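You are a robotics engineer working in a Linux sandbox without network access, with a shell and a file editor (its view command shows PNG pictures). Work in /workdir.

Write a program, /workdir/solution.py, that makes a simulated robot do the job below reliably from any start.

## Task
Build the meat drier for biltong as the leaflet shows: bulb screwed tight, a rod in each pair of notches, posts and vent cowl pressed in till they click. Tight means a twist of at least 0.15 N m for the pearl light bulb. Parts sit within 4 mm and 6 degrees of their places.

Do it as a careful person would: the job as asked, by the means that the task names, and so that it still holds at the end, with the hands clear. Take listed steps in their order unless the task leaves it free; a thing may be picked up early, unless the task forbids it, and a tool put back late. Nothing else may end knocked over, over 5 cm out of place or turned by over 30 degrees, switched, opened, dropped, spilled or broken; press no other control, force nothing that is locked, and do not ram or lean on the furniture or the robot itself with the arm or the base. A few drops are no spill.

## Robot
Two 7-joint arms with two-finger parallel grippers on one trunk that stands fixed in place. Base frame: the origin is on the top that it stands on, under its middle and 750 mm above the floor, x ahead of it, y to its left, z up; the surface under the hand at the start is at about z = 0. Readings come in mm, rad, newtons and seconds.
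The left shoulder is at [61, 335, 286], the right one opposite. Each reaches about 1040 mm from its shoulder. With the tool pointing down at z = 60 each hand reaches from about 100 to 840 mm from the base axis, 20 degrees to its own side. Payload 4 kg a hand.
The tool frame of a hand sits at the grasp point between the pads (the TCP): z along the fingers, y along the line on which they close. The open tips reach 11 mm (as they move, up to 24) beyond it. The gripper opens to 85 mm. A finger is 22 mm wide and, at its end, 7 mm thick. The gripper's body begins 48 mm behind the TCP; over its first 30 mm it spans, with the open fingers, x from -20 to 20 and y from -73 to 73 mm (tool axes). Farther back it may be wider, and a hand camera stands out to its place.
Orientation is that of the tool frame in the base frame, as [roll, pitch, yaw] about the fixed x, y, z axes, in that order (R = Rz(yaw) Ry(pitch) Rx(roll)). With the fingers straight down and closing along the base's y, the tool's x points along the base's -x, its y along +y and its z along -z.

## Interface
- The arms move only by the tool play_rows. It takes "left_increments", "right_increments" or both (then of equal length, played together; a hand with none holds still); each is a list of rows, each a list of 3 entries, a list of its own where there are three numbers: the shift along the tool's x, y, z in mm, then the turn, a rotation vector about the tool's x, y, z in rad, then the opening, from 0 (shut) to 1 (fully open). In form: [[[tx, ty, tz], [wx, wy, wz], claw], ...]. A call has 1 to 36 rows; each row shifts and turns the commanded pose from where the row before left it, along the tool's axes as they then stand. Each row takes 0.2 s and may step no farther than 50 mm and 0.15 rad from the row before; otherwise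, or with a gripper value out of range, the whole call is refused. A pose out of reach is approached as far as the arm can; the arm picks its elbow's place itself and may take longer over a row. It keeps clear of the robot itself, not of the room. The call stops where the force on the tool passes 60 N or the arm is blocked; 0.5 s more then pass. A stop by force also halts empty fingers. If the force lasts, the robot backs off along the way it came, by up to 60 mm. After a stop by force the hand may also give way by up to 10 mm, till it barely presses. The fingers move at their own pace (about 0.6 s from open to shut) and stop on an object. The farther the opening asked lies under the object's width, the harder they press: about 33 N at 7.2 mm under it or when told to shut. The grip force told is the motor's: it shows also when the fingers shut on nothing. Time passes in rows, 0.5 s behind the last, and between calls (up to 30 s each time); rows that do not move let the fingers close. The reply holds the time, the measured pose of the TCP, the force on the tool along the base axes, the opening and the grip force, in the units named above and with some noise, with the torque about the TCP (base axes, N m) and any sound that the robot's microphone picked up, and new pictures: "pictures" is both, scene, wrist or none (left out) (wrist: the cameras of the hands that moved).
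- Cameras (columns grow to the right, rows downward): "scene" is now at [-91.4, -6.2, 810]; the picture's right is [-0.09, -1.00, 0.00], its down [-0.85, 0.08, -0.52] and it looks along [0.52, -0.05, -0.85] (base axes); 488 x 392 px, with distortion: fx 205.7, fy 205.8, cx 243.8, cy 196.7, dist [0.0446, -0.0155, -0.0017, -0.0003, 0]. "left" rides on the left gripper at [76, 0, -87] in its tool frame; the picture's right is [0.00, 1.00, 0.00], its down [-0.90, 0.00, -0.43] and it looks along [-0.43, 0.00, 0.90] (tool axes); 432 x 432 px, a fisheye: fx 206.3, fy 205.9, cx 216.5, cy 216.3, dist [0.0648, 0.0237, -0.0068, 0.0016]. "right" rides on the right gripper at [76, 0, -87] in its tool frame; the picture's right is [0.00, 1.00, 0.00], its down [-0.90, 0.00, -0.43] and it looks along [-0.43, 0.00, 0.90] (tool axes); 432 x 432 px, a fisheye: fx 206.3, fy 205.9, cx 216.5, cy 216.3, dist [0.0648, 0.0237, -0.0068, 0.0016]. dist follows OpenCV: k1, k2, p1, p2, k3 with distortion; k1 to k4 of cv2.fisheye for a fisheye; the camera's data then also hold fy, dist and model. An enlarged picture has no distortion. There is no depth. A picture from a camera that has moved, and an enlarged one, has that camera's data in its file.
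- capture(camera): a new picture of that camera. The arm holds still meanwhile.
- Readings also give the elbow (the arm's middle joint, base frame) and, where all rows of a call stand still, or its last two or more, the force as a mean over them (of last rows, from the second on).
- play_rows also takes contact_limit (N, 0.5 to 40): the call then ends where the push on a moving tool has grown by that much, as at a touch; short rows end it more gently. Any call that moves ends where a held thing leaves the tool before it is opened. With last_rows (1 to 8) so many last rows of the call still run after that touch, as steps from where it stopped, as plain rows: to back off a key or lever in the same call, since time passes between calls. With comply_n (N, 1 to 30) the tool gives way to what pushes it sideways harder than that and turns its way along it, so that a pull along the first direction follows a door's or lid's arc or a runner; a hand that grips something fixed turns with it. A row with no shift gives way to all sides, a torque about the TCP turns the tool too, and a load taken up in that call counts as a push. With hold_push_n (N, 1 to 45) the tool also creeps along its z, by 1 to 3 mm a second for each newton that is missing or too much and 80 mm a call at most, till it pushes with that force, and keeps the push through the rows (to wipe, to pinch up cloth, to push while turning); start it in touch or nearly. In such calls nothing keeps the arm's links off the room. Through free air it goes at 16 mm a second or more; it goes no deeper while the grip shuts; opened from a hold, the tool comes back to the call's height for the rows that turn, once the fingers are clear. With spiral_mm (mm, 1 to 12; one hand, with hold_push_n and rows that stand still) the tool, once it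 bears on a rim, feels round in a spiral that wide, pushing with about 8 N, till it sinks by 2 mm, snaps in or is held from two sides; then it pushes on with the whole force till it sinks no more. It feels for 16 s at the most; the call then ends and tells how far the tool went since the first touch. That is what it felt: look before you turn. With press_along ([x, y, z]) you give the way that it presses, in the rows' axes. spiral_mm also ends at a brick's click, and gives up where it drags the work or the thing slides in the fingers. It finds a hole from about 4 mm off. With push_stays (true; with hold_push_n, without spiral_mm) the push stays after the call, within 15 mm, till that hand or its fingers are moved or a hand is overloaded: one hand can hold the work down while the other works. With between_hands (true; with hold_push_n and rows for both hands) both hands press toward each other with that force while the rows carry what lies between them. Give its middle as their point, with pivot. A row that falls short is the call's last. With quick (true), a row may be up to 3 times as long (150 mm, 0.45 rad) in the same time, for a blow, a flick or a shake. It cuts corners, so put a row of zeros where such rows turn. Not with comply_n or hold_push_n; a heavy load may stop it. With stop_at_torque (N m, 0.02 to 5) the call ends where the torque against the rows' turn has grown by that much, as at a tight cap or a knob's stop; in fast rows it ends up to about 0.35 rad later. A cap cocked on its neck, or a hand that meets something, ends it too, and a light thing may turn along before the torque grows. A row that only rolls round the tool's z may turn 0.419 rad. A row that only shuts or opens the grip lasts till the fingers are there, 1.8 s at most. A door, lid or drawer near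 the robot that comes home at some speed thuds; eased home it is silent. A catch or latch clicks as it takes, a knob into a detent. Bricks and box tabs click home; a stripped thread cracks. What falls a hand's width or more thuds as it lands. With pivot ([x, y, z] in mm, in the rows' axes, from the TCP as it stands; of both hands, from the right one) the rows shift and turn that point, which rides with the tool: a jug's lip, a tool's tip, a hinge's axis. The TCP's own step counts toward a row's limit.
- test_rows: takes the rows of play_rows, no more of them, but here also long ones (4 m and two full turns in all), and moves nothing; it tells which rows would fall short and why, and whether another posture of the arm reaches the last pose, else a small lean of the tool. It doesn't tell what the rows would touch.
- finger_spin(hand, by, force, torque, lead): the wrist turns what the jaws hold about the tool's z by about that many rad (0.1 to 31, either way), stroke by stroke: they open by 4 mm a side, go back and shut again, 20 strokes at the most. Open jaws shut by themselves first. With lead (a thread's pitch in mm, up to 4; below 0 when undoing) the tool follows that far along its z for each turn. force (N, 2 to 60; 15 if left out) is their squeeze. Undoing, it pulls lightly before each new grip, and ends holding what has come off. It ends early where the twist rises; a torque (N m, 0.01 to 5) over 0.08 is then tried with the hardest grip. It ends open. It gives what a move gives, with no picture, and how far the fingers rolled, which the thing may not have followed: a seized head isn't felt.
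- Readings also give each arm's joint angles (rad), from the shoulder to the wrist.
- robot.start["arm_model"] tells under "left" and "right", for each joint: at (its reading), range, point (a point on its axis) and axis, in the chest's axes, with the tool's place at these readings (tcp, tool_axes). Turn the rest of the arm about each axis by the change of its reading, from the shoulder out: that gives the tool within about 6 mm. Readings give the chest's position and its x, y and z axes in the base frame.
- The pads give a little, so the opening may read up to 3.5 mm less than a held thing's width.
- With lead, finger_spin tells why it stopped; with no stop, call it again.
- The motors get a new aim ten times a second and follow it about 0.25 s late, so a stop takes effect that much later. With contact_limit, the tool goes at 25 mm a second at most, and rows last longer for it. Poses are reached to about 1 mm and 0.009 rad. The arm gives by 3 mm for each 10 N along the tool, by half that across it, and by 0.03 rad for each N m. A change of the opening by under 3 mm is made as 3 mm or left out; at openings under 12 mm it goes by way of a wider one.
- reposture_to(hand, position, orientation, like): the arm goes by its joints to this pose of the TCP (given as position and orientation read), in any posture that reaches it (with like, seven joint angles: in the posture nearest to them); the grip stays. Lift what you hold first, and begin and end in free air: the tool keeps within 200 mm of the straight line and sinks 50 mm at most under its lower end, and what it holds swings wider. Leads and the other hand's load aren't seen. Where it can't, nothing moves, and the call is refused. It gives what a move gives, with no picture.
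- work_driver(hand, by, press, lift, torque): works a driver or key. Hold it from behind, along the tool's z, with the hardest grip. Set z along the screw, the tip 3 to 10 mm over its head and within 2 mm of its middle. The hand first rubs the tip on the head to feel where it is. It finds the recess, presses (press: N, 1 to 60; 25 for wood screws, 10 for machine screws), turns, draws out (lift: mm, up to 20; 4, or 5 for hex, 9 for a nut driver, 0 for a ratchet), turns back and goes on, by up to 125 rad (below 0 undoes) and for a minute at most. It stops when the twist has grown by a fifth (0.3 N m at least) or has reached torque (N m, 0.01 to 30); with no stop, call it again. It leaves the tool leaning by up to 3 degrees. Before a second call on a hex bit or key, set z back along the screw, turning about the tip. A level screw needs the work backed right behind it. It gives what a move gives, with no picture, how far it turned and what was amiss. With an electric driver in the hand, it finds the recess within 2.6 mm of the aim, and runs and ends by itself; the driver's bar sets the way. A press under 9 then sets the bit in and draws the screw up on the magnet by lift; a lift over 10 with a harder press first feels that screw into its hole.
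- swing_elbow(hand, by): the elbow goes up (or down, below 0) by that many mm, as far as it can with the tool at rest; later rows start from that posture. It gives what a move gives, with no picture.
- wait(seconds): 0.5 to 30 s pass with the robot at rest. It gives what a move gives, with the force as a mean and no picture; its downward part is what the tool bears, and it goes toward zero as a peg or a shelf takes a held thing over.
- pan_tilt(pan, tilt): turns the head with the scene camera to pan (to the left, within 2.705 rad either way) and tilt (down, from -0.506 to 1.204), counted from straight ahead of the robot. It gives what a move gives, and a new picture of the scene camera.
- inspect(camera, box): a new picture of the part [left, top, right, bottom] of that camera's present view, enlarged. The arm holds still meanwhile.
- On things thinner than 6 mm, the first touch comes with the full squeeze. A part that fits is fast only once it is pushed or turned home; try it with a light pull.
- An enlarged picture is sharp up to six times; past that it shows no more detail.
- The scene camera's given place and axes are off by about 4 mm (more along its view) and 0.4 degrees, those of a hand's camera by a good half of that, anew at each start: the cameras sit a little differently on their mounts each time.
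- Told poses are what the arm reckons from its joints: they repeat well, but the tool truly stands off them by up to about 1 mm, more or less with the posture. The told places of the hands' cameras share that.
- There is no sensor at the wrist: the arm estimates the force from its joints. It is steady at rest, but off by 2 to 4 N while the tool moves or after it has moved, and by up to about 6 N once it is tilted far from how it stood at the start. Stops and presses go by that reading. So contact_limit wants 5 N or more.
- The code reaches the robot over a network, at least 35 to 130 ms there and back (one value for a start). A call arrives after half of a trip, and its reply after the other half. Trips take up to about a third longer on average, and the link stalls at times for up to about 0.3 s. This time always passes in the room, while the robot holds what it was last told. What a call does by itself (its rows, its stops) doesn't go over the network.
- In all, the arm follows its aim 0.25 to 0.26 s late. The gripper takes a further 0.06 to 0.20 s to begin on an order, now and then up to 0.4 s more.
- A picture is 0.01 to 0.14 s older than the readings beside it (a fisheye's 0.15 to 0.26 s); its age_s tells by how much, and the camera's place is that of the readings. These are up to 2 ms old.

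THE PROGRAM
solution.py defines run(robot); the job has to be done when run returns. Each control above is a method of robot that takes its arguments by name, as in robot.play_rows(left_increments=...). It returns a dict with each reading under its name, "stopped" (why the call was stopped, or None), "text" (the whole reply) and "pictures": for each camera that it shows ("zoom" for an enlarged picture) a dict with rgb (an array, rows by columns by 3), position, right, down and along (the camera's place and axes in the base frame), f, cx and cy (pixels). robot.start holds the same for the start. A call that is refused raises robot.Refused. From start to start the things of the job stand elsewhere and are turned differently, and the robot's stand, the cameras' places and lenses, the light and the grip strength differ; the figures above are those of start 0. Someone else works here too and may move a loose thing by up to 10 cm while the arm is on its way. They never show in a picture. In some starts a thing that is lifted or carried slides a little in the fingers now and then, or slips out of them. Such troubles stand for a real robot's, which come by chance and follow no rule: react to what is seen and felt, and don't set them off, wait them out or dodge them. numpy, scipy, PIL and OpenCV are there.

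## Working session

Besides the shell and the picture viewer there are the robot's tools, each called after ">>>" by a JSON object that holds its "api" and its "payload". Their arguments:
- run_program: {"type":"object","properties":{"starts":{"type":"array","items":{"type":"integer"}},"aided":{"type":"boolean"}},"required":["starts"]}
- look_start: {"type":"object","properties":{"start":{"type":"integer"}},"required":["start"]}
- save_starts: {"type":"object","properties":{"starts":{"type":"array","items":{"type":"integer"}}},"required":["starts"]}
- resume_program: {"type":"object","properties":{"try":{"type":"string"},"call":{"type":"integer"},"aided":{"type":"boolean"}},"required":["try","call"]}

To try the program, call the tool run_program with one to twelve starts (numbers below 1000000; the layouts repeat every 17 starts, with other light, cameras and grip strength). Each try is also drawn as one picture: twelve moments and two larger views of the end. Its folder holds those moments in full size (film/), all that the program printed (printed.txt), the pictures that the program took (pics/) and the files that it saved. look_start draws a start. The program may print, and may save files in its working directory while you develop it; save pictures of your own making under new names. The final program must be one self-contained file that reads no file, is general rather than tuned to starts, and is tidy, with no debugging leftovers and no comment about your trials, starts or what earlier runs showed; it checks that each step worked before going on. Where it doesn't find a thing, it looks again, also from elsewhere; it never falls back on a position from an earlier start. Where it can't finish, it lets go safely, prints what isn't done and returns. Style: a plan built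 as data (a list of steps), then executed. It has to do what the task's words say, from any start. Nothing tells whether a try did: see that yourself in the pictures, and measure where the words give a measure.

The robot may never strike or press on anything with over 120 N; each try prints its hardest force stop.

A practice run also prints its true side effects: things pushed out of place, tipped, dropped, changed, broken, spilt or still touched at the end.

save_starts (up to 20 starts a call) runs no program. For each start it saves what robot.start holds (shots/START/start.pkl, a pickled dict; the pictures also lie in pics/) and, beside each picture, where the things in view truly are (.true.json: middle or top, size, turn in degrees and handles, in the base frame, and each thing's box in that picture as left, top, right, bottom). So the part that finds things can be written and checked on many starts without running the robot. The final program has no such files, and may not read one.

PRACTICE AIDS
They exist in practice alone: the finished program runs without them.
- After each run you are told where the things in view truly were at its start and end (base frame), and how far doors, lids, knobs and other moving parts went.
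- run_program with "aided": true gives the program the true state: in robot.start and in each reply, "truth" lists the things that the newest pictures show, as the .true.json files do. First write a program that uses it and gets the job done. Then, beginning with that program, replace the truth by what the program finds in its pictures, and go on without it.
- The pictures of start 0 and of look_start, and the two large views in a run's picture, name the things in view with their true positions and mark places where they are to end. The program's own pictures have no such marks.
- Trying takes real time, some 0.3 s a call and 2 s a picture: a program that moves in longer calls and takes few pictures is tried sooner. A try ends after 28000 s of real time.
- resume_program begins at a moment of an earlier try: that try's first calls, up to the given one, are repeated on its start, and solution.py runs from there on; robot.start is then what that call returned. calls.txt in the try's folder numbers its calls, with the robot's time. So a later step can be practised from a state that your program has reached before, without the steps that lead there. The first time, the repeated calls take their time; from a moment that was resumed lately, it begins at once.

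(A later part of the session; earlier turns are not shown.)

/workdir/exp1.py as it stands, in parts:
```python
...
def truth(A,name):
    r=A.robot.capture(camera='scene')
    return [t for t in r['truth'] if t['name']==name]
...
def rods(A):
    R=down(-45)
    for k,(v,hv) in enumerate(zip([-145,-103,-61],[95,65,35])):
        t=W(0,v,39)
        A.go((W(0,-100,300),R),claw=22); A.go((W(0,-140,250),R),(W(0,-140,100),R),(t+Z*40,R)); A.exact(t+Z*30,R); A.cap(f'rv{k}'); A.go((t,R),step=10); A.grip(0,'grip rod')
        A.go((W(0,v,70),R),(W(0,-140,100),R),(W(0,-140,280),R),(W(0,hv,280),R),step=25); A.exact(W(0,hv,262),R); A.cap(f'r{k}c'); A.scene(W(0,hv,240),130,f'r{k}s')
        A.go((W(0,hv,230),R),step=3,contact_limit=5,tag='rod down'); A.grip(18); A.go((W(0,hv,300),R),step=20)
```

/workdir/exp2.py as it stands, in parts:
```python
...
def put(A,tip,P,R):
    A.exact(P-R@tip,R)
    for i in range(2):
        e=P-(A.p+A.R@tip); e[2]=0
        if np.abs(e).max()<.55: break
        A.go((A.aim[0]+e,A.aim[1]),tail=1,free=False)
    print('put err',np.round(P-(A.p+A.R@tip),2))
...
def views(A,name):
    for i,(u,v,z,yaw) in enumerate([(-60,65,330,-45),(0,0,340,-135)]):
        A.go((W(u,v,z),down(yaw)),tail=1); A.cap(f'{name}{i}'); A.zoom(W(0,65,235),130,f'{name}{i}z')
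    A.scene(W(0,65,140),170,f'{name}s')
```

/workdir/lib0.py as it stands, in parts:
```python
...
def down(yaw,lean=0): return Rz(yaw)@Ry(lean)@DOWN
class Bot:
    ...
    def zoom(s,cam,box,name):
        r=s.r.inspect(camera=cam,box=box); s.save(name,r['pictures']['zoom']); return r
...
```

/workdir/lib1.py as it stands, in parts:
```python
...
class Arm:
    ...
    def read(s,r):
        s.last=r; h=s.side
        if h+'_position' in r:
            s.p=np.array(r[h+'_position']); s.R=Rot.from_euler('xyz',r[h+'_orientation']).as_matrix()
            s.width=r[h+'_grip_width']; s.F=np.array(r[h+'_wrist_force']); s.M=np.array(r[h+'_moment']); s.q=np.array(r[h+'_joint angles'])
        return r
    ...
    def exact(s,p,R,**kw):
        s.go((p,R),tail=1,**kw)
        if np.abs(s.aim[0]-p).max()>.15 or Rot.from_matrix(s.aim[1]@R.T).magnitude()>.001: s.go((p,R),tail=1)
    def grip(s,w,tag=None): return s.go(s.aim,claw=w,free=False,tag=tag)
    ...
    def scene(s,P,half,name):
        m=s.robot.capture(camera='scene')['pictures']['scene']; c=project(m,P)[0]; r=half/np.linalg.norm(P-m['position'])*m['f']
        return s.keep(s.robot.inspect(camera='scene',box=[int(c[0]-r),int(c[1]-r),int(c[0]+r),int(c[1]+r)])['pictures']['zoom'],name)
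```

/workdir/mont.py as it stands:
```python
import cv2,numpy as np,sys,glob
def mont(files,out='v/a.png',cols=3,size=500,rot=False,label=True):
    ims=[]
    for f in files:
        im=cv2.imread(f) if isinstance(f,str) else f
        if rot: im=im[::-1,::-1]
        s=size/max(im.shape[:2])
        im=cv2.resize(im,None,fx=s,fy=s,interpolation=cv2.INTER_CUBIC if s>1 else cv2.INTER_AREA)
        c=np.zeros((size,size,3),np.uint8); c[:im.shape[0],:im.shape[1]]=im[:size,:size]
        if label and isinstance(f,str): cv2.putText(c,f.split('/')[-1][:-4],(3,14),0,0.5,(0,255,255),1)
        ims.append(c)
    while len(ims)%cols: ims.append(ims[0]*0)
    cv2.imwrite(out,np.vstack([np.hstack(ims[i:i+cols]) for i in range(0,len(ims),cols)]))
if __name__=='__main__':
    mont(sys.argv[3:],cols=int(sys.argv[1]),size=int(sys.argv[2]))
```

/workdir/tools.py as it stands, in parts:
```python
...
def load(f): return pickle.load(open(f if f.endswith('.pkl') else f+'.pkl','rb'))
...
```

View /workdir/v/a.png

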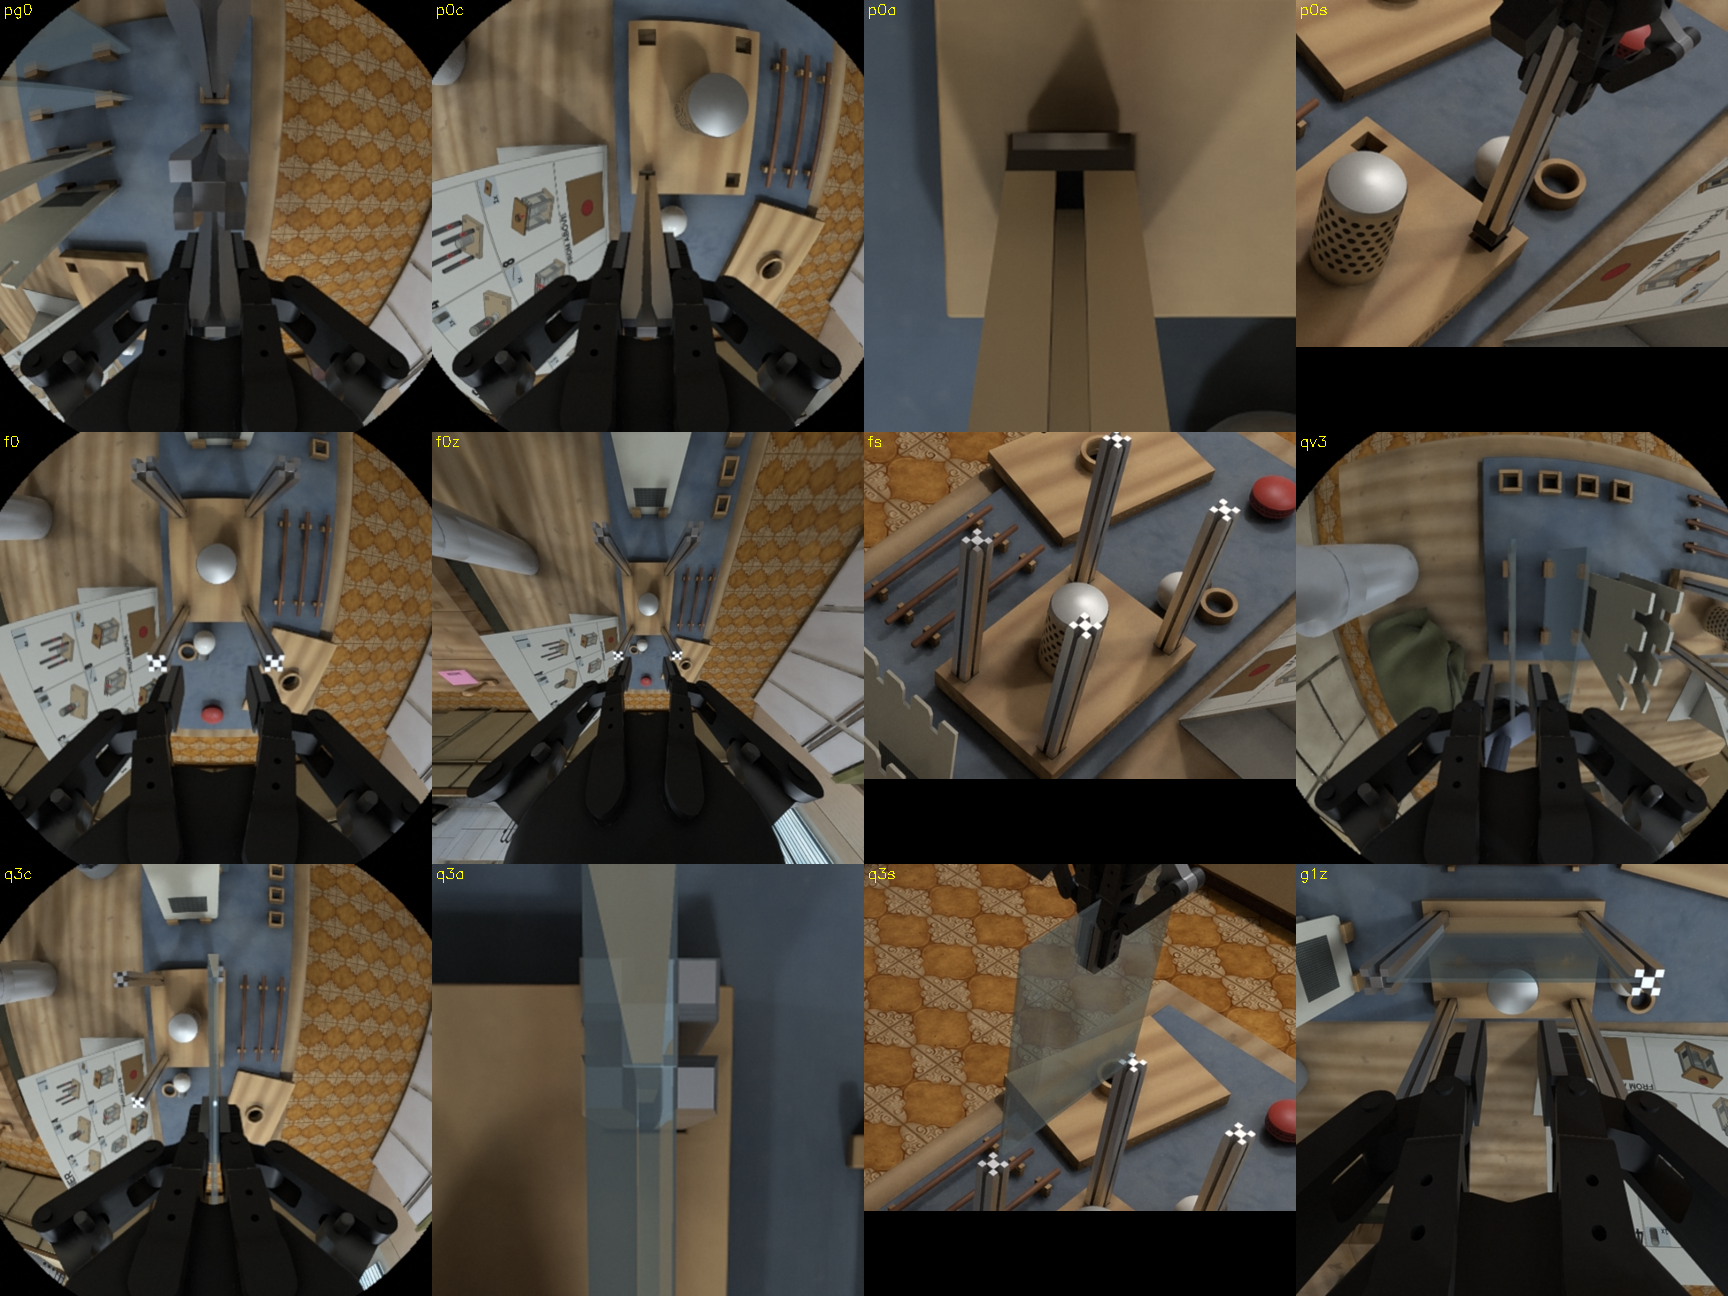

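```bash
cd /workdir && sed -n '84,94p' runs/013_start2/calls.txt && cat >> exp2.py <<'E'
def tilt(R,axis,deg): return Rot.from_rotvec(np.array(axis)*np.radians(deg)).as_matrix()@R
def panels2(A,ks=range(4)):
    for k in ks:
        u=[221,276.3,337,396.5][k]; hu,hv=[(90,65),(-90,65),(0,125),(0,5)][k]; yaw=[-135,-135,-45,-45][k]
        n=[U,-U,V,-V][k]
        R=down(-135); t=W(u,60,210)
        A.go((A.aim[0]*[1,1,0]+Z*300,None),(W(u,60,290),R),claw=18); A.exact(t+Z*45,R); A.cap(f'qv{k}'); A.go((t-Z*33,R),step=10,tail=1,contact_limit=10)
        tip=A.R.T@(W(u,60,12)-A.p); tip[1]=0
        A.grip(0,'grip panel'); A.cap(f'qg{k}'); A.zoom(A.p+A.R@[45,0,-33],35,f'qg{k}z')
        z=50+tip[2]
        A.go((W(u,60,z),R),step=10,tag='lift'); R2=down(yaw)
        way=[[],[(W(170,60,z),R),(W(170,-85,z),R),(W(-126,-85,z),R)],[(W(225,60,z),R),(W(225,60,z),R2),(W(225,159,z),R2)],[(W(225,60,z),R),(W(225,60,z),R2),(W(225,-29,z),R2)]][k]
        for w in way+[(W(hu,hv,z)+n*35,R2)]:
            A.go(w,step=20,turn=.1,tag='carry')
            if A.width<1: return
        A.cap(f'ql{k}'); A.zoom(A.p+A.R@[45,0,-33],35,f'ql{k}z'); A.scene(A.p-Z*70,150,f'ql{k}s')
        R3=tilt(R2,np.cross(n,Z),5); b=W(hu,hv,50)+n*35
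        A.go((b-R3@tip,R3),step=10); A.go((b+Z*198-R3@tip,R3),step=20,tag='raised')
        if A.width<1:
            A.scene(W(hu,hv,130),170,f'drop{k}s'); A.grip(40); A.cap(f'drop{k}'); return
        R=R2
        put(A,tip,W(hu,hv,245),R)
        A.cap(f'q{k}c'); A.zoom(A.p+A.R@[45,0,-33],35,f'q{k}z'); A.zoom(A.p+R@[55 if k<2 else 85,0,172],22,f'q{k}a'); A.scene(W(hu,hv,330),150,f'q{k}s')
        A.go((A.aim[0]-Z*35,A.aim[1]),step=3,contact_limit=6,tag='panel in',free=False)
        if A.last['stopped']: return
        A.go((W(hu,hv,225),R),step=15,tag='panel slide')
        A.go((W(hu,hv,195),R),step=3,contact_limit=8,tag='panel down')
        A.grip(18); A.go((W(hu,hv,300),R),step=20)
    return True
def lid(A):
    t=truth(A,'drier lid')[0]; c=np.array(t['centre']); c[2]=49; y=(t['yaw']+180)%180-180
    R=down(y); A.go((A.aim[0]*[1,1,0]+Z*320,None),(c*[1,1,0]+[-60,0,300],R),claw=75); A.go((c+Z*60,R),step=25); A.exact(c+Z*30,R); A.cap('lv'); A.go((c,R),step=5,contact_limit=8,tag='lid down')
    A.grip(0,'grip lid'); A.cap('lg'); A.go((c+Z*30,R),step=10,tag='lift'); A.go((c+[-30,0,250],R),step=20,tag='raised'); A.scene(A.p,150,'ls'); A.cap('lr')
    R=down(-45); A.go((W(0,65,300),R),step=20,turn=.1,tag='over'); A.exact(W(0,65,295),R); A.cap('lo'); A.scene(W(0,65,240),150,'los')
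    A.go((W(0,65,250),R),step=3,contact_limit=8,tag='lid set'); A.grip(75); A.go((W(0,65,350),R),step=20); A.cap('le'); A.scene(W(0,65,240),150,'les')
def cowl(A):
    t=truth(A,'vent cowl')[0]; c=np.array(t['centre']); c[2]=40
    R=down(-10); A.go((c*[1,1,0]+[-60,20,340],R),claw=80); A.go((c+Z*60,R),step=25); A.exact(c+Z*40,R); A.cap('cv'); A.go((c,R),step=5,contact_limit=8,tag='cowl down')
    A.grip(45,'grip cowl'); A.cap('cg'); A.go((c+Z*30,R),step=10,tag='lift'); A.go((c+[-40,20,290],R),step=20,tag='raised'); A.scene(A.p,60,'cs')
    R=down(-45); A.go((W(0,65,325),R),step=20,turn=.1,tag='over'); A.exact(W(0,65,315),R); A.cap('co'); A.scene(W(0,65,280),60,'cos')
    A.go((W(0,65,270),R),step=3,contact_limit=8,tag='cowl set'); A.go(A.aim,tail=9,hold_push_n=25,tag='push'); A.grip(80); A.go((W(0,65,370),R),step=20); A.cap('ce'); A.scene(W(0,65,240),150,'ces')
E
cat > solution.py <<'E'
import sys,os
sys.path.insert(0,'/workdir')
from exp2 import *
def run(robot):
    sys.stdout=open('log.txt','w',buffering=1)
    A=Arm(robot,'right')
    if not panels2(A): return
    views(A,'g'); rods(A); views(A,'h'); lid(A); cowl(A)
E
```

```text
84 131.0 s play_rows
85 132.6 s play_rows
86 134.5 s play_rows
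87 134.6 s capture
88 134.8 s inspect
89 138.0 s play_rows
90 138.2 s capture
91 138.3 s inspect
92 138.5 s capture
93 138.6 s inspect
94 140.7 s play_rows
```

>>> {"api": "resume_program", "payload": {"try": "runs/013_start2", "call": 89, "aided": true}}

```text
start 2: the program ran to its end; ended at 237 s after 84 calls; force stops 1, the hardest at 62 N; side effects: ww drier pane1 is still touched; picture: runs/014_start2/film.png
truly, at the start (base frame, mm): bulb guard middle [598.0, -371.0, 59.0], turned 135.0 degrees; end panel middle [285.0, 19.0, 111.0], turned 135.0 degrees; clear side pane middle [203.0, 101.0, 111.0], turned 135.0 degrees; end panel middle [246.0, 58.0, 111.0], turned 135.0 degrees; clear side pane middle [161.0, 143.0, 111.0], turned 135.0 degrees; hanging rod middle [527.0, -52.0, 28.0], turned 135.0 degrees; hanging rod middle [557.0, -22.0, 28.0], turned 135.0 degrees; hanging rod middle [587.0, 7.0, 28.0], turned 135.0 degrees; drier lid middle [741.0, -201.0, 29.0], turned 122.0 degrees; pearl light bulb middle [541.0, -279.0, 32.0], turned -64.0 degrees; corner post middle [410.0, 156.0, 121.0], turned 135.0 degrees; corner post middle [370.0, 195.0, 121.0], turned 135.0 degrees; corner post middle [331.0, 235.0, 121.0], turned 135.0 degrees; corner post middle [291.0, 274.0, 121.0], turned 135.0 degrees; vent cowl middle [687.0, -403.0, 28.0], turned -109.0 degrees; meat drier leaflet middle [457.0, -479.0, 133.0], turned 132.0 degrees
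truly, at the end (base frame, mm): bulb guard middle [464.0, -188.0, 88.0], turned 131.0 degrees; end panel middle [409.0, -121.0, 139.0], turned 131.0 degrees; clear side pane middle [398.0, -185.0, 339.0], turned -135.0 degrees; end panel middle [495.0, -205.0, 120.0], turned 153.0 degrees; clear side pane middle [161.0, 143.0, 111.0], turned 135.0 degrees; hanging rod middle [528.0, -52.0, 28.0], turned 135.0 degrees; hanging rod middle [558.0, -23.0, 28.0], turned 135.0 degrees; hanging rod middle [587.0, 7.0, 28.0], turned 135.0 degrees; drier lid middle [742.0, -201.0, 29.0], turned 122.0 degrees; pearl light bulb middle [598.0, -290.0, 31.0], turned 6.0 degrees; corner post middle [481.0, -297.0, 131.0], turned 131.0 degrees; corner post middle [363.0, -161.0, 131.0], turned 131.0 degrees; corner post middle [572.0, -218.0, 131.0], turned 131.0 degrees; corner post middle [454.0, -82.0, 131.0], turned 131.0 degrees; vent cowl middle [688.0, -403.0, 28.0], turned -109.0 degrees; drier base middle [467.0, -189.0, 40.0], turned 131.0 degrees
```

```bash
cd /workdir && R=runs/014_start2; cut -c1-230 $R/log.txt; ls $R
```

```text
grip panel err=1.1 t=146.6 uvz=[221.9  59.8 176.1] F=[-0.7  2.6  2.5] M=[0.15 0.34 0.06] w=2.8 g=30.4 
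lift err=1.2 t=148.3 uvz=[220.3  59.7 213.1] F=[ 1.  -0.1  1.1] M=[-0.02  0.11  0.04] w=2.8 g=29.8 
carry err=0.9 t=150.1 uvz=[124.8  64.3 213.5] F=[ 0.8  1.7 -0.3] M=[-0.26  0.05  0.04] w=2.8 g=29.8 
raised err=0.6 t=154.5 uvz=[110.7  64.3 411. ] F=[1.2 0.4 1.3] M=[-0.11 -0.04  0.07] w=2.8 g=29.3 
put err [0.19 0.44 0.3 ]
panel in err=0.9 t=160.4 uvz=[ 89.5  64.2 373.6] F=[0.3 0.8 1.6] M=[-0.04  0.02  0.14] w=2.8 g=30.1 
panel slide err=0.9 t=163.0 uvz=[ 89.5  64.6 224.4] F=[-0.4  0.1  0.4] M=[ 0.06 -0.02  0.13] w=2.8 g=29.8 
panel down err=18.4 t=164.9 uvz=[ 89.6  63.9 213.4] F=[-0.1  0.6  2.3] M=[-0.12  0.01  0.16] w=2.8 g=30.4 stopped in row 6 (right hand): the force on the tool changed by as much as was asked; the commanded pose now lies on the row
grip panel err=1.1 t=175.8 uvz=[277.3  60.5 177.2] F=[-1.5  0.8  1.9] M=[0.33 0.26 0.11] w=2.8 g=30.3 
lift err=1.3 t=177.5 uvz=[275.7  61.  214.3] F=[ 1.   0.3 -0.7] M=[0.03 0.16 0.  ] w=2.8 g=30.2 
carry err=0.6 t=179.3 uvz=[169.6  60.  214.4] F=[0.2 0.4 1.2] M=[-0.07  0.    0.17] w=2.8 g=30.0 
carry err=1.1 t=181.6 uvz=[169.8 -84.6 213.8] F=[-0.5 -1.1  0.4] M=[ 0.12 -0.04  0.14] w=2.8 g=29.9 
carry err=0.7 t=185.2 uvz=[-125.6  -84.4  214.9] F=[ 0.1  0.2 -1. ] M=[-0.12  0.04  0.19] w=2.8 g=29.6 
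carry err=6.4 t=187.5 uvz=[-124.3   62.1  220.5] F=[6.  3.2 9.1] M=[ 0.05  0.7  -0.02] w=2.8 g=30.5 
None err=5.7 t=189.1 uvz=[-116.2   65.1  215.4] F=[ 9.3 -1.6  8. ] M=[0.1  0.26 0.03] w=2.8 g=30.0 
raised err=7.9 t=191.7 uvz=[-105.5   68.4  406.8] F=[0.3 0.2 0.2] M=[-0.01  0.    0.06] w=2.8 g=29.8 
put err [-0.25 -0.09  0.4 ]
panel in err=0.2 t=197.6 uvz=[-89.2  65.5 374.8] F=[ 0.2 -0.6  0.7] M=[0.14 0.07 0.22] w=2.8 g=30.2 
panel slide err=0.9 t=200.2 uvz=[-90.4  65.5 224.4] F=[-0.4  0.8  1.3] M=[-0.16 -0.04  0.12] w=2.8 g=29.3 
panel down err=10.0 t=202.8 uvz=[-90.2  64.8 205. ] F=[ 0.5 -0.2  1.3] M=[-0.01  0.26  0.11] w=2.8 g=30.0 stopped in row 10 (right hand): the force on the tool changed by as much as was asked; the commanded pose now lies on the ro
grip panel err=1.2 t=216.1 uvz=[337.5  61.  176.6] F=[-1.2  0.4  1.7] M=[0.21 0.19 0.22] w=2.8 g=30.2 
lift err=1.0 t=217.8 uvz=[336.1  60.3 214.8] F=[ 0.  -0.6  0.1] M=[-0.06  0.05  0.08] w=2.8 g=30.4 
carry err=1.0 t=219.7 uvz=[224.7  60.8 215.1] F=[0.1 1.2 0.8] M=[-0.2   0.15  0.17] w=2.8 g=30.2 
carry err=0.9 t=223.6 uvz=[224.2  60.2 214.4] F=[0.1 0.  0. ] M=[-0.01  0.01  0.13] w=2.8 g=29.8 
carry err=1.1 t=225.2 uvz=[225.2 160.  214.1] F=[ 0.7 -0.7  0.2] M=[0.15 0.25 0.13] w=2.8 g=30.4 
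carry err=35.6 t=228.2 uvz=[ 31.  158.8 232.1] F=[-32.   24.7  44.7] M=[-0.02 -2.03  1.15] w=2.8 g=30.0 
None err=43.4 t=229.7 uvz=[ 35.1 158.5 234.4] F=[-7.2  5.7  5.3] M=[ 0.01 -0.13  0.44] w=2.8 g=29.7 stops so far: 1, the hardest at 62 N | stopped in row 2 (right hand): the force on the tool passed its limit at 62 N (the readings
raised err=6.6 t=232.3 uvz=[ -6.6 146.9 408.9] F=[ 0.5 -0.4 -0.7] M=[0.02 0.01 0.04] w=2.8 g=30.0 stops so far: 1, the hardest at 62 N
put err [0.19 0.18 0.09]
panel in err=29.7 t=236.7 uvz=[ -2.1 124.8 404.2] F=[ 1.2 -1.3  1.8] M=[0.23 0.23 0.14] w=2.8 g=30.3 stops so far: 1, the hardest at 62 N | stopped in row 4 (right hand): the force on the tool changed by as much as was asked; the 
calls.txt
film
film.png
log.txt
pics
printed.txt
q0a.pkl
q0a.png
q0c.pkl
q0c.png
q0s.pkl
q0s.png
q0z.pkl
q0z.png
q1a.pkl
q1a.png
q1c.pkl
q1c.png
q1s.pkl
q1s.png
q1z.pkl
q1z.png
q2a.pkl
q2a.png
q2c.pkl
q2c.png
q2s.pkl
q2s.png
q2z.pkl
q2z.png
qg0.pkl
qg0.png
qg0z.pkl
qg0z.png
qg1.pkl
qg1.png
qg1z.pkl
qg1z.png
qg2.pkl
qg2.png
qg2z.pkl
qg2z.png
ql0.pkl
ql0.png
ql0s.pkl
ql0s.png
ql0z.pkl
ql0z.png
ql1.pkl
ql1.png
ql1s.pkl
ql1s.png
ql1z.pkl
ql1z.png
ql2.pkl
ql2.png
ql2s.pkl
ql2s.png
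ql2z.pkl
ql2z.png
qv0.pkl
qv0.png
qv1.pkl
qv1.png
qv2.pkl
qv2.png
solution.py
```

View /workdir/runs/014_start2/film.png

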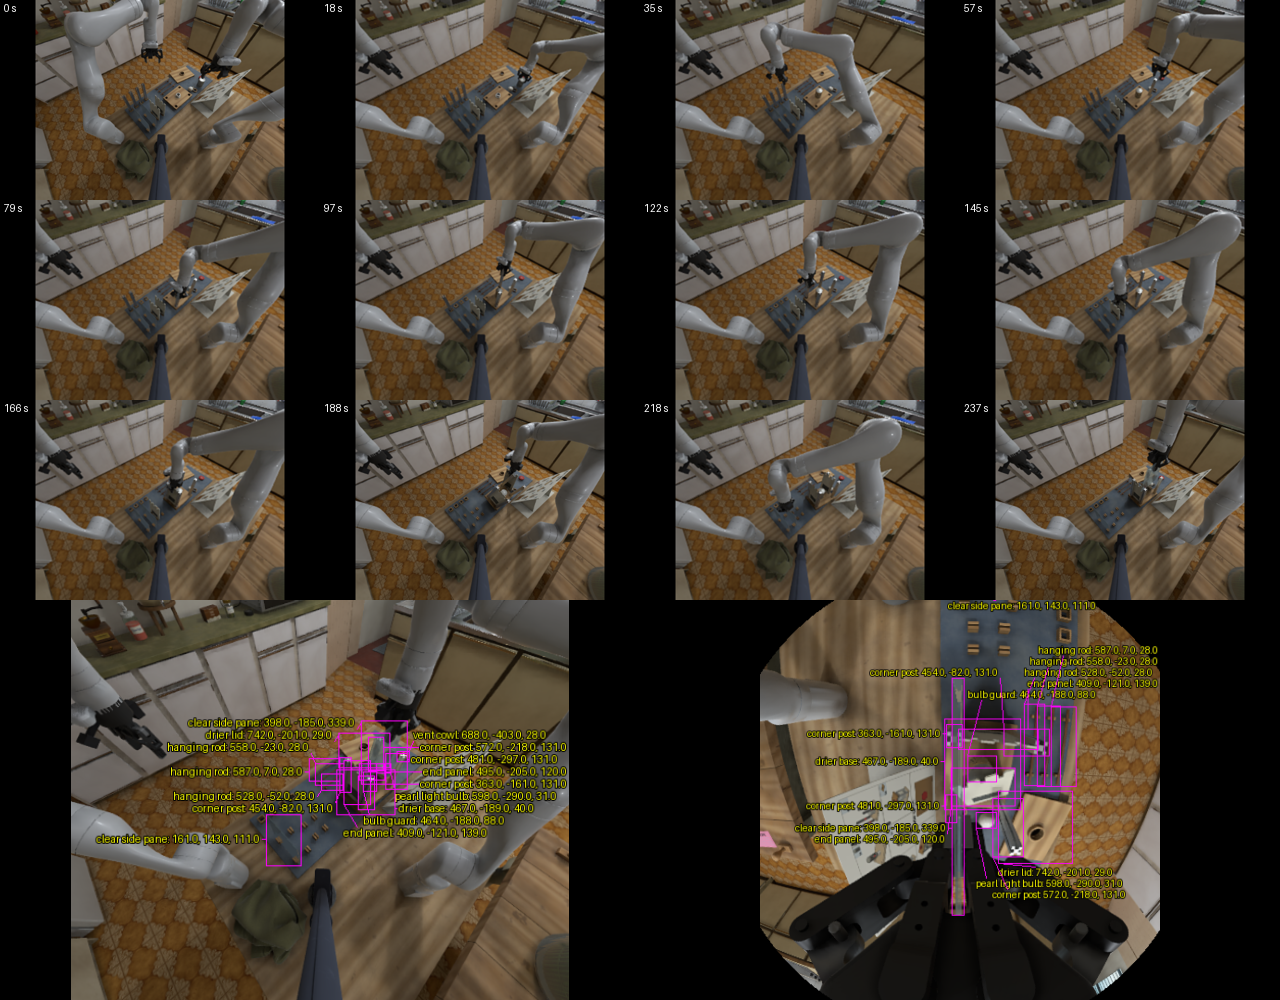

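```bash
cd /workdir && python3 - <<'E'
s=open('exp2.py').read()
s=s.replace("(W(-126,-85,z),R)]","(W(-150,-85,z),R),(W(-150,65,z),R)]").replace("(W(225,159,z),R2)]","(W(225,180,z),R2),(W(0,180,z),R2)]").replace("(W(225,-29,z),R2)]","(W(225,-52,z),R2),(W(0,-52,z),R2)]")
s=s.replace("if A.width<1: return\n","if A.width<1 or A.last['stopped']: return\n")
open('exp2.py','w').write(s)
E
```

```text
(no output)
```

>>> {"api": "resume_program", "payload": {"try": "runs/013_start2", "call": 89, "aided": true}}

```text
start 2: the program ran to its end; ended at 426 s after 229 calls; force stops 0; side effects: none; picture: runs/015_start2/film.png
truly, at the start (base frame, mm): bulb guard middle [598.0, -371.0, 59.0], turned 135.0 degrees; end panel middle [285.0, 19.0, 111.0], turned 135.0 degrees; clear side pane middle [203.0, 101.0, 111.0], turned 135.0 degrees; end panel middle [246.0, 58.0, 111.0], turned 135.0 degrees; clear side pane middle [161.0, 143.0, 111.0], turned 135.0 degrees; hanging rod middle [527.0, -52.0, 28.0], turned 135.0 degrees; hanging rod middle [557.0, -22.0, 28.0], turned 135.0 degrees; hanging rod middle [587.0, 7.0, 28.0], turned 135.0 degrees; drier lid middle [741.0, -201.0, 29.0], turned 122.0 degrees; pearl light bulb middle [541.0, -279.0, 32.0], turned -64.0 degrees; corner post middle [410.0, 156.0, 121.0], turned 135.0 degrees; corner post middle [370.0, 195.0, 121.0], turned 135.0 degrees; corner post middle [331.0, 235.0, 121.0], turned 135.0 degrees; corner post middle [291.0, 274.0, 121.0], turned 135.0 degrees; vent cowl middle [687.0, -403.0, 28.0], turned -109.0 degrees; meat drier leaflet middle [457.0, -479.0, 133.0], turned 132.0 degrees
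truly, at the end (base frame, mm): bulb guard middle [439.0, -140.0, 87.0], turned 135.0 degrees; end panel middle [375.0, -78.0, 139.0], turned 135.0 degrees; clear side pane middle [397.0, -184.0, 139.0], turned -135.0 degrees; end panel middle [502.0, -206.0, 139.0], turned 135.0 degrees; clear side pane middle [481.0, -100.0, 139.0], turned -135.0 degrees; hanging rod middle [460.0, -119.0, 218.0], turned 135.0 degrees; hanging rod middle [437.0, -141.0, 218.0], turned 135.0 degrees; hanging rod middle [415.0, -163.0, 218.0], turned 135.0 degrees; drier lid middle [439.0, -140.0, 248.0], turned 135.0 degrees; pearl light bulb middle [539.0, -277.0, 31.0], turned -90.0 degrees; corner post middle [460.0, -247.0, 131.0], turned 135.0 degrees; corner post middle [333.0, -120.0, 131.0], turned 135.0 degrees; corner post middle [545.0, -162.0, 131.0], turned 135.0 degrees; corner post middle [417.0, -35.0, 131.0], turned 135.0 degrees; vent cowl middle [439.0, -140.0, 270.0], turned -145.0 degrees; drier base middle [439.0, -141.0, 40.0], turned 135.0 degrees
```

```bash
cd /workdir && R=runs/015_start2; cut -c1-170 $R/log.txt | grep -v '^carry\|^lift' | tail -36; python3 mont.py 4 432 $R/g0.png $R/g1z.png $R/r0c.png $R/hs.png $R/lv.png $R/lg.png $R/ls.png $R/lo.png $R/cg.png $R/cs.png $R/co.png $R/ces.png
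```

```text
put err [ 0.45 -0.16  0.6 ]
panel in err=0.6 t=197.1 uvz=[-89.4  65.  373.9] F=[ 0.3 -0.4  1.5] M=[ 0.04 -0.07  0.2 ] w=2.8 g=29.7 
panel slide err=0.2 t=199.8 uvz=[-90.   65.1 224.9] F=[0.3 0.3 2.5] M=[-0.03  0.13  0.13] w=2.8 g=29.8 
panel down err=9.4 t=202.4 uvz=[-89.9  65.1 204.4] F=[ 0.2 -0.8  1.5] M=[0.19 0.28 0.2 ] w=2.8 g=29.8 stopped in row 10 (right hand): the force on the tool changed by as 
None err=2.1 t=208.1 uvz=[337.6  59.7 288. ] F=[ 0.9 -0.7  0.9] M=[0.13 0.18 0.15] w=18.1 g=0.0 
grip panel err=0.8 t=214.3 uvz=[337.2  59.3 175.8] F=[-0.7  0.6  0.9] M=[0.29 0.33 0.14] w=2.8 g=30.1 
raised err=1.1 t=232.4 uvz=[  1.5 145.9 410.9] F=[ 1.5 -0.7 -0.7] M=[0.06 0.13 0.08] w=2.8 g=29.9 
put err [-0.1  -0.34 -0.3 ]
panel in err=0.9 t=238.4 uvz=[  1.1 125.5 373.9] F=[ 0.6 -0.6 -0.2] M=[0.1  0.17 0.19] w=2.8 g=30.4 
panel slide err=1.1 t=241.1 uvz=[  0.9 124.7 224.4] F=[-1.8 -1.4  1.5] M=[0.15 0.25 0.2 ] w=2.8 g=30.4 
panel down err=8.9 t=243.6 uvz=[  1.3 124.7 203.8] F=[-0.2  0.5  2.4] M=[-0.15  0.16  0.13] w=2.8 g=30.0 stopped in row 10 (right hand): the force on the tool changed by 
grip panel err=0.2 t=257.1 uvz=[396.   59.8 176.9] F=[-0.6  0.4  1.9] M=[0.5  0.45 0.24] w=2.8 g=30.3 
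raised err=0.9 t=275.7 uvz=[  1.4 -15.4 411.6] F=[ 0.9  0.4 -2.2] M=[-0.09  0.14  0.1 ] w=2.8 g=30.2 
put err [ 0.47 -0.21 -0.2 ]
panel in err=0.6 t=281.5 uvz=[  0.5   5.2 374.7] F=[-0.8  1.3  0.1] M=[-0.03 -0.02  0.18] w=2.8 g=30.6 
panel slide err=1.0 t=284.1 uvz=[  1.    4.8 224.9] F=[-2.6  2.   1.2] M=[ 0.05 -0.05  0.24] w=2.8 g=30.4 
panel down err=9.8 t=286.8 uvz=[  0.9   5.  204.8] F=[-1.4  1.6  2.7] M=[-0.02  0.06  0.04] w=2.8 g=30.1 stopped in row 10 (right hand): the force on the tool changed by 
grip rod err=0.9 t=305.4 uvz=[  -0.8 -144.8   38.8] F=[-1.  -2.1  2.8] M=[0.03 0.29 0.18] w=7.6 g=35.3 
rod down err=7.3 t=314.6 uvz=[-1.000e-01  9.550e+01  2.373e+02] F=[-1.  -0.9  1.3] M=[0.08 0.08 0.14] w=7.6 g=34.6 stopped in row 10 (right hand): the force on the tool c
grip rod err=0.7 t=327.3 uvz=[  -0.2 -102.9   38.2] F=[-2.1 -1.4  2.2] M=[0.01 0.05 0.17] w=7.6 g=34.8 
rod down err=0.2 t=337.5 uvz=[-1.00e-01  6.49e+01  2.30e+02] F=[-0.2 -0.3  1.7] M=[0.14 0.02 0.17] w=7.6 g=34.8 
grip rod err=0.6 t=350.4 uvz=[ -0.1 -60.6  38.6] F=[-0.3 -1.8  0.8] M=[0.06 0.11 0.17] w=7.6 g=34.6 
rod down err=0.2 t=359.6 uvz=[ -0.   35.2 229.9] F=[0.7 0.4 0.4] M=[0.05 0.14 0.15] w=7.6 g=34.7 
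None err=2.3 t=373.7 uvz=[-257.1 -104.7  110.5] F=[ 0.1 -0.9  0.9] M=[0.21 0.16 0.12] w=74.8 g=0.1 
lid down err=1.1 t=376.9 uvz=[-257.1 -105.5   49. ] F=[0.8 0.2 2.3] M=[0.03 0.14 0.2 ] w=74.8 g=0.1 
grip lid err=0.7 t=378.7 uvz=[-256.9 -105.6   49.5] F=[-0.4  0.   1.8] M=[ 0.05 -0.04  0.23] w=54.0 g=34.9 
raised err=1.7 t=383.7 uvz=[-233.4  -84.6  298.8] F=[ 0.1 -0.4 -2.5] M=[0.06 0.01 0.1 ] w=54.0 g=34.7 
over err=0.7 t=387.7 uvz=[ -0.5  64.6 299.7] F=[ 0.9 -0.4 -0.3] M=[0.04 0.14 0.06] w=54.0 g=34.8 
lid set err=23.4 t=391.8 uvz=[ -1.1  64.9 273.4] F=[ 0.  -2.4  0.4] M=[-0.09  0.15  0.41] w=54.0 g=34.8 stopped in row 10 (right hand): the force on the tool changed by a
cowl down err=0.8 t=404.2 uvz=[-361.    75.    40.8] F=[0.  0.  1.5] M=[0.07 0.01 0.07] w=80.4 g=0.1 
grip cowl err=1.1 t=405.4 uvz=[-361.1   75.2   41.1] F=[0.6 0.1 2. ] M=[0.11 0.08 0.08] w=55.2 g=29.0 
raised err=1.8 t=410.3 uvz=[-317.1   89.9  329.7] F=[0.1 1.3 0. ] M=[-0.24  0.07  0.07] w=55.2 g=29.4 
over err=1.1 t=414.4 uvz=[  0.6  64.3 324.4] F=[ 1.3  0.6 -0.3] M=[-0.01  0.27  0.11] w=55.2 g=29.5 
cowl set err=14.4 t=419.2 uvz=[  0.6  64.3 284.4] F=[0.2 0.  2.8] M=[-0.12  0.15  0.28] w=55.2 g=29.1 stopped in row 13 (right hand): the force on the tool changed by as 
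push err=1.6 t=421.9 uvz=[  0.9  64.6 282.9] F=[-3.2 -4.1 24.3] M=[-0.22  0.4   0.23] w=55.2 g=30.2 heard: snap
None err=10.3 t=425.2 uvz=[ -0.6  64.6 359.7] F=[ 1.   0.5 -1.1] M=[0.03 0.17 0.09] w=79.9 g=0.0 
```

View /workdir/v/a.png

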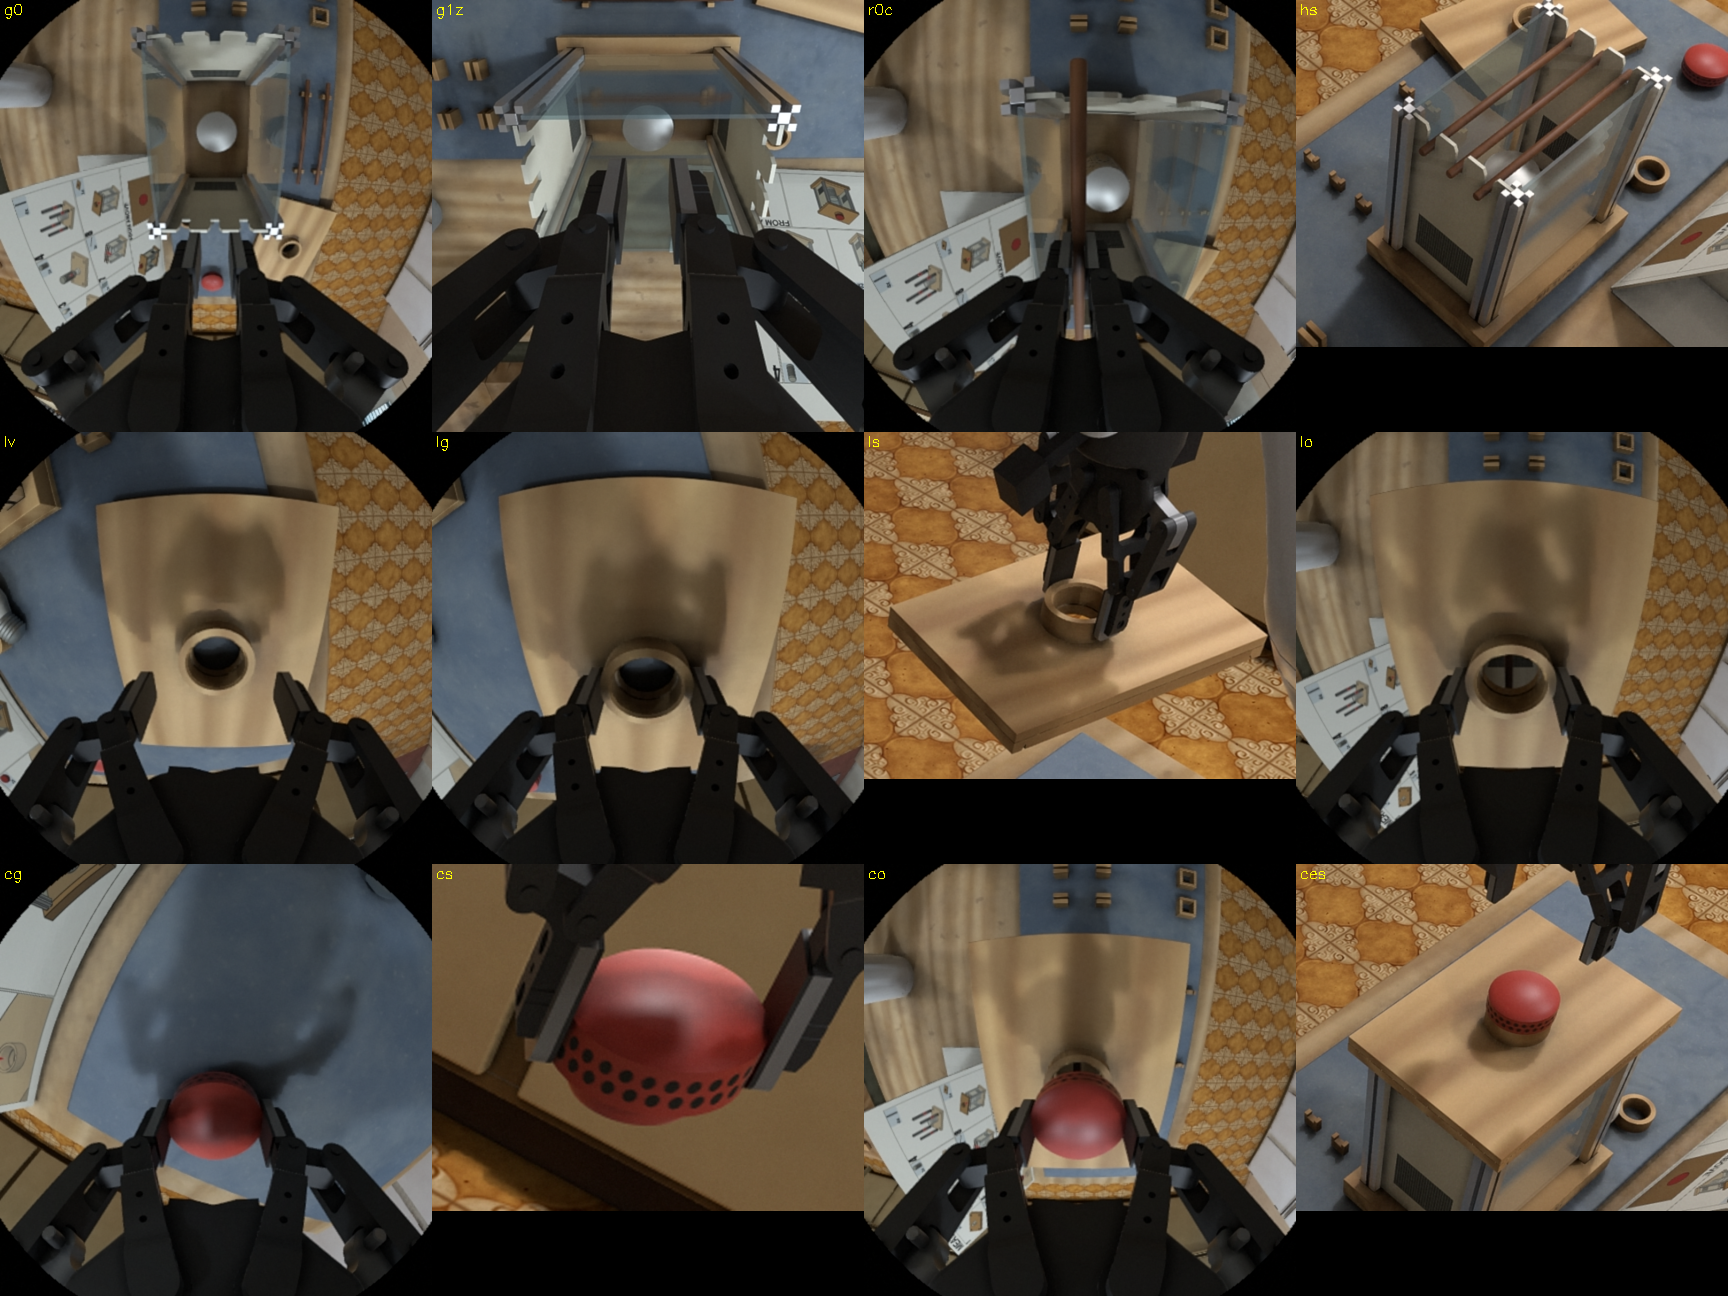

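```bash
cd /workdir && R=runs/015_start2; python3 mont.py 4 432 $R/qg0.png $R/qg0z.png $R/ql1z.png $R/ql1s.png $R/qg2.png $R/qg2z.png $R/ql2z.png $R/ql2s.png $R/ql3.png $R/ql3z.png $R/q3z.png $R/ql3s.png; ls $R/pics | head -8; cat $R/pics/$(ls $R/pics | grep zoom.json | head -1); python3 - <<'E'
import pickle
d=pickle.load(open('/workdir/shots/0/start.pkl','rb'))
print(d.keys()); print(d['arm_model']['right']); print({k:v for k,v in d['pictures']['right'].items() if k!='rgb'})
E
```

```text
113_right.json
113_right.png
117_right.json
117_right.png
118_zoom.json
118_zoom.png
121_right.json
121_right.png
{"position": [339.9, 72.7, 262.7], "right": [0.7086, -0.7055, -0.0138], "down": [-0.633, -0.6442, 0.4294], "along": [-0.3118, -0.2955, -0.903], "f": 312.0, "cx": 216.9, "cy": 182.7, "age_s": 0.249}dict_keys(['stopped', 'text', 't', 'left_position', 'left_orientation', 'left_wrist_force', 'left_moment', 'left_grip_width', 'left_grip_force', 'left_joint angles', 'left_elbow', 'right_position', 'right_orientation', 'right_wrist_force', 'right_moment', 'right_grip_width', 'right_grip_force', 'right_joint angles', 'right_elbow', 'chest position', 'chest axes', 'head pan, tilt', 'pictures', 'arm_model'])
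{'at': [-0.67125, 0.57334, -1.30359, 1.58022, 0.55851, 1.41808, 2.46266], 'range': [[-3.05433, 3.05433], [-2.19911, 2.19911], [-3.05433, 3.05433], [0.03491, 2.53073], [-3.05433, 3.05433], [-2.04204, 2.04204], [-3.05433, 3.05433]], 'point': [[60.0, -330.0, -128.3], [56.7, -334.2, 0.0], [142.0, -410.2, 176.8], [228.4, -476.6, 356.9], [385.8, -342.8, 328.7], [467.2, -276.9, 312.7], [467.3, -276.8, 145.2]], 'axis': [[0.0, 0.0, 1.0], [0.622, 0.783, 0.0], [-0.4247, 0.3374, -0.8401], [-0.4703, 0.7108, 0.5232], [-0.7696, -0.6204, 0.1511], [-0.6277, 0.7784, -0.0008], [-0.0013, 0.0, 1.0]], 'slides': [False, False, False, False, False, False, False], 'tcp': [467.5, -276.8, 3.2], 'tool_axes': [[-1.0, 0.0003, -0.0013], [0.0003, 1.0, 0.0], [0.0013, 0.0, -1.0]]}
{'position': array([ 392.4, -276.3,  375.3]), 'right': array([1.6e-03, 1.0e+00, 2.0e-04]), 'down': array([ 0.9024, -0.0015,  0.4311]), 'along': array([ 4.311e-01, -4.000e-04, -9.024e-01]), 'f': 206.3, 'cx': 216.5, 'cy': 216.3, 'fy': 205.9, 'dist': array([ 0.0648,  0.0237, -0.0068,  0.0016]), 'model': 'fisheye', 'age_s': 0.209}
```

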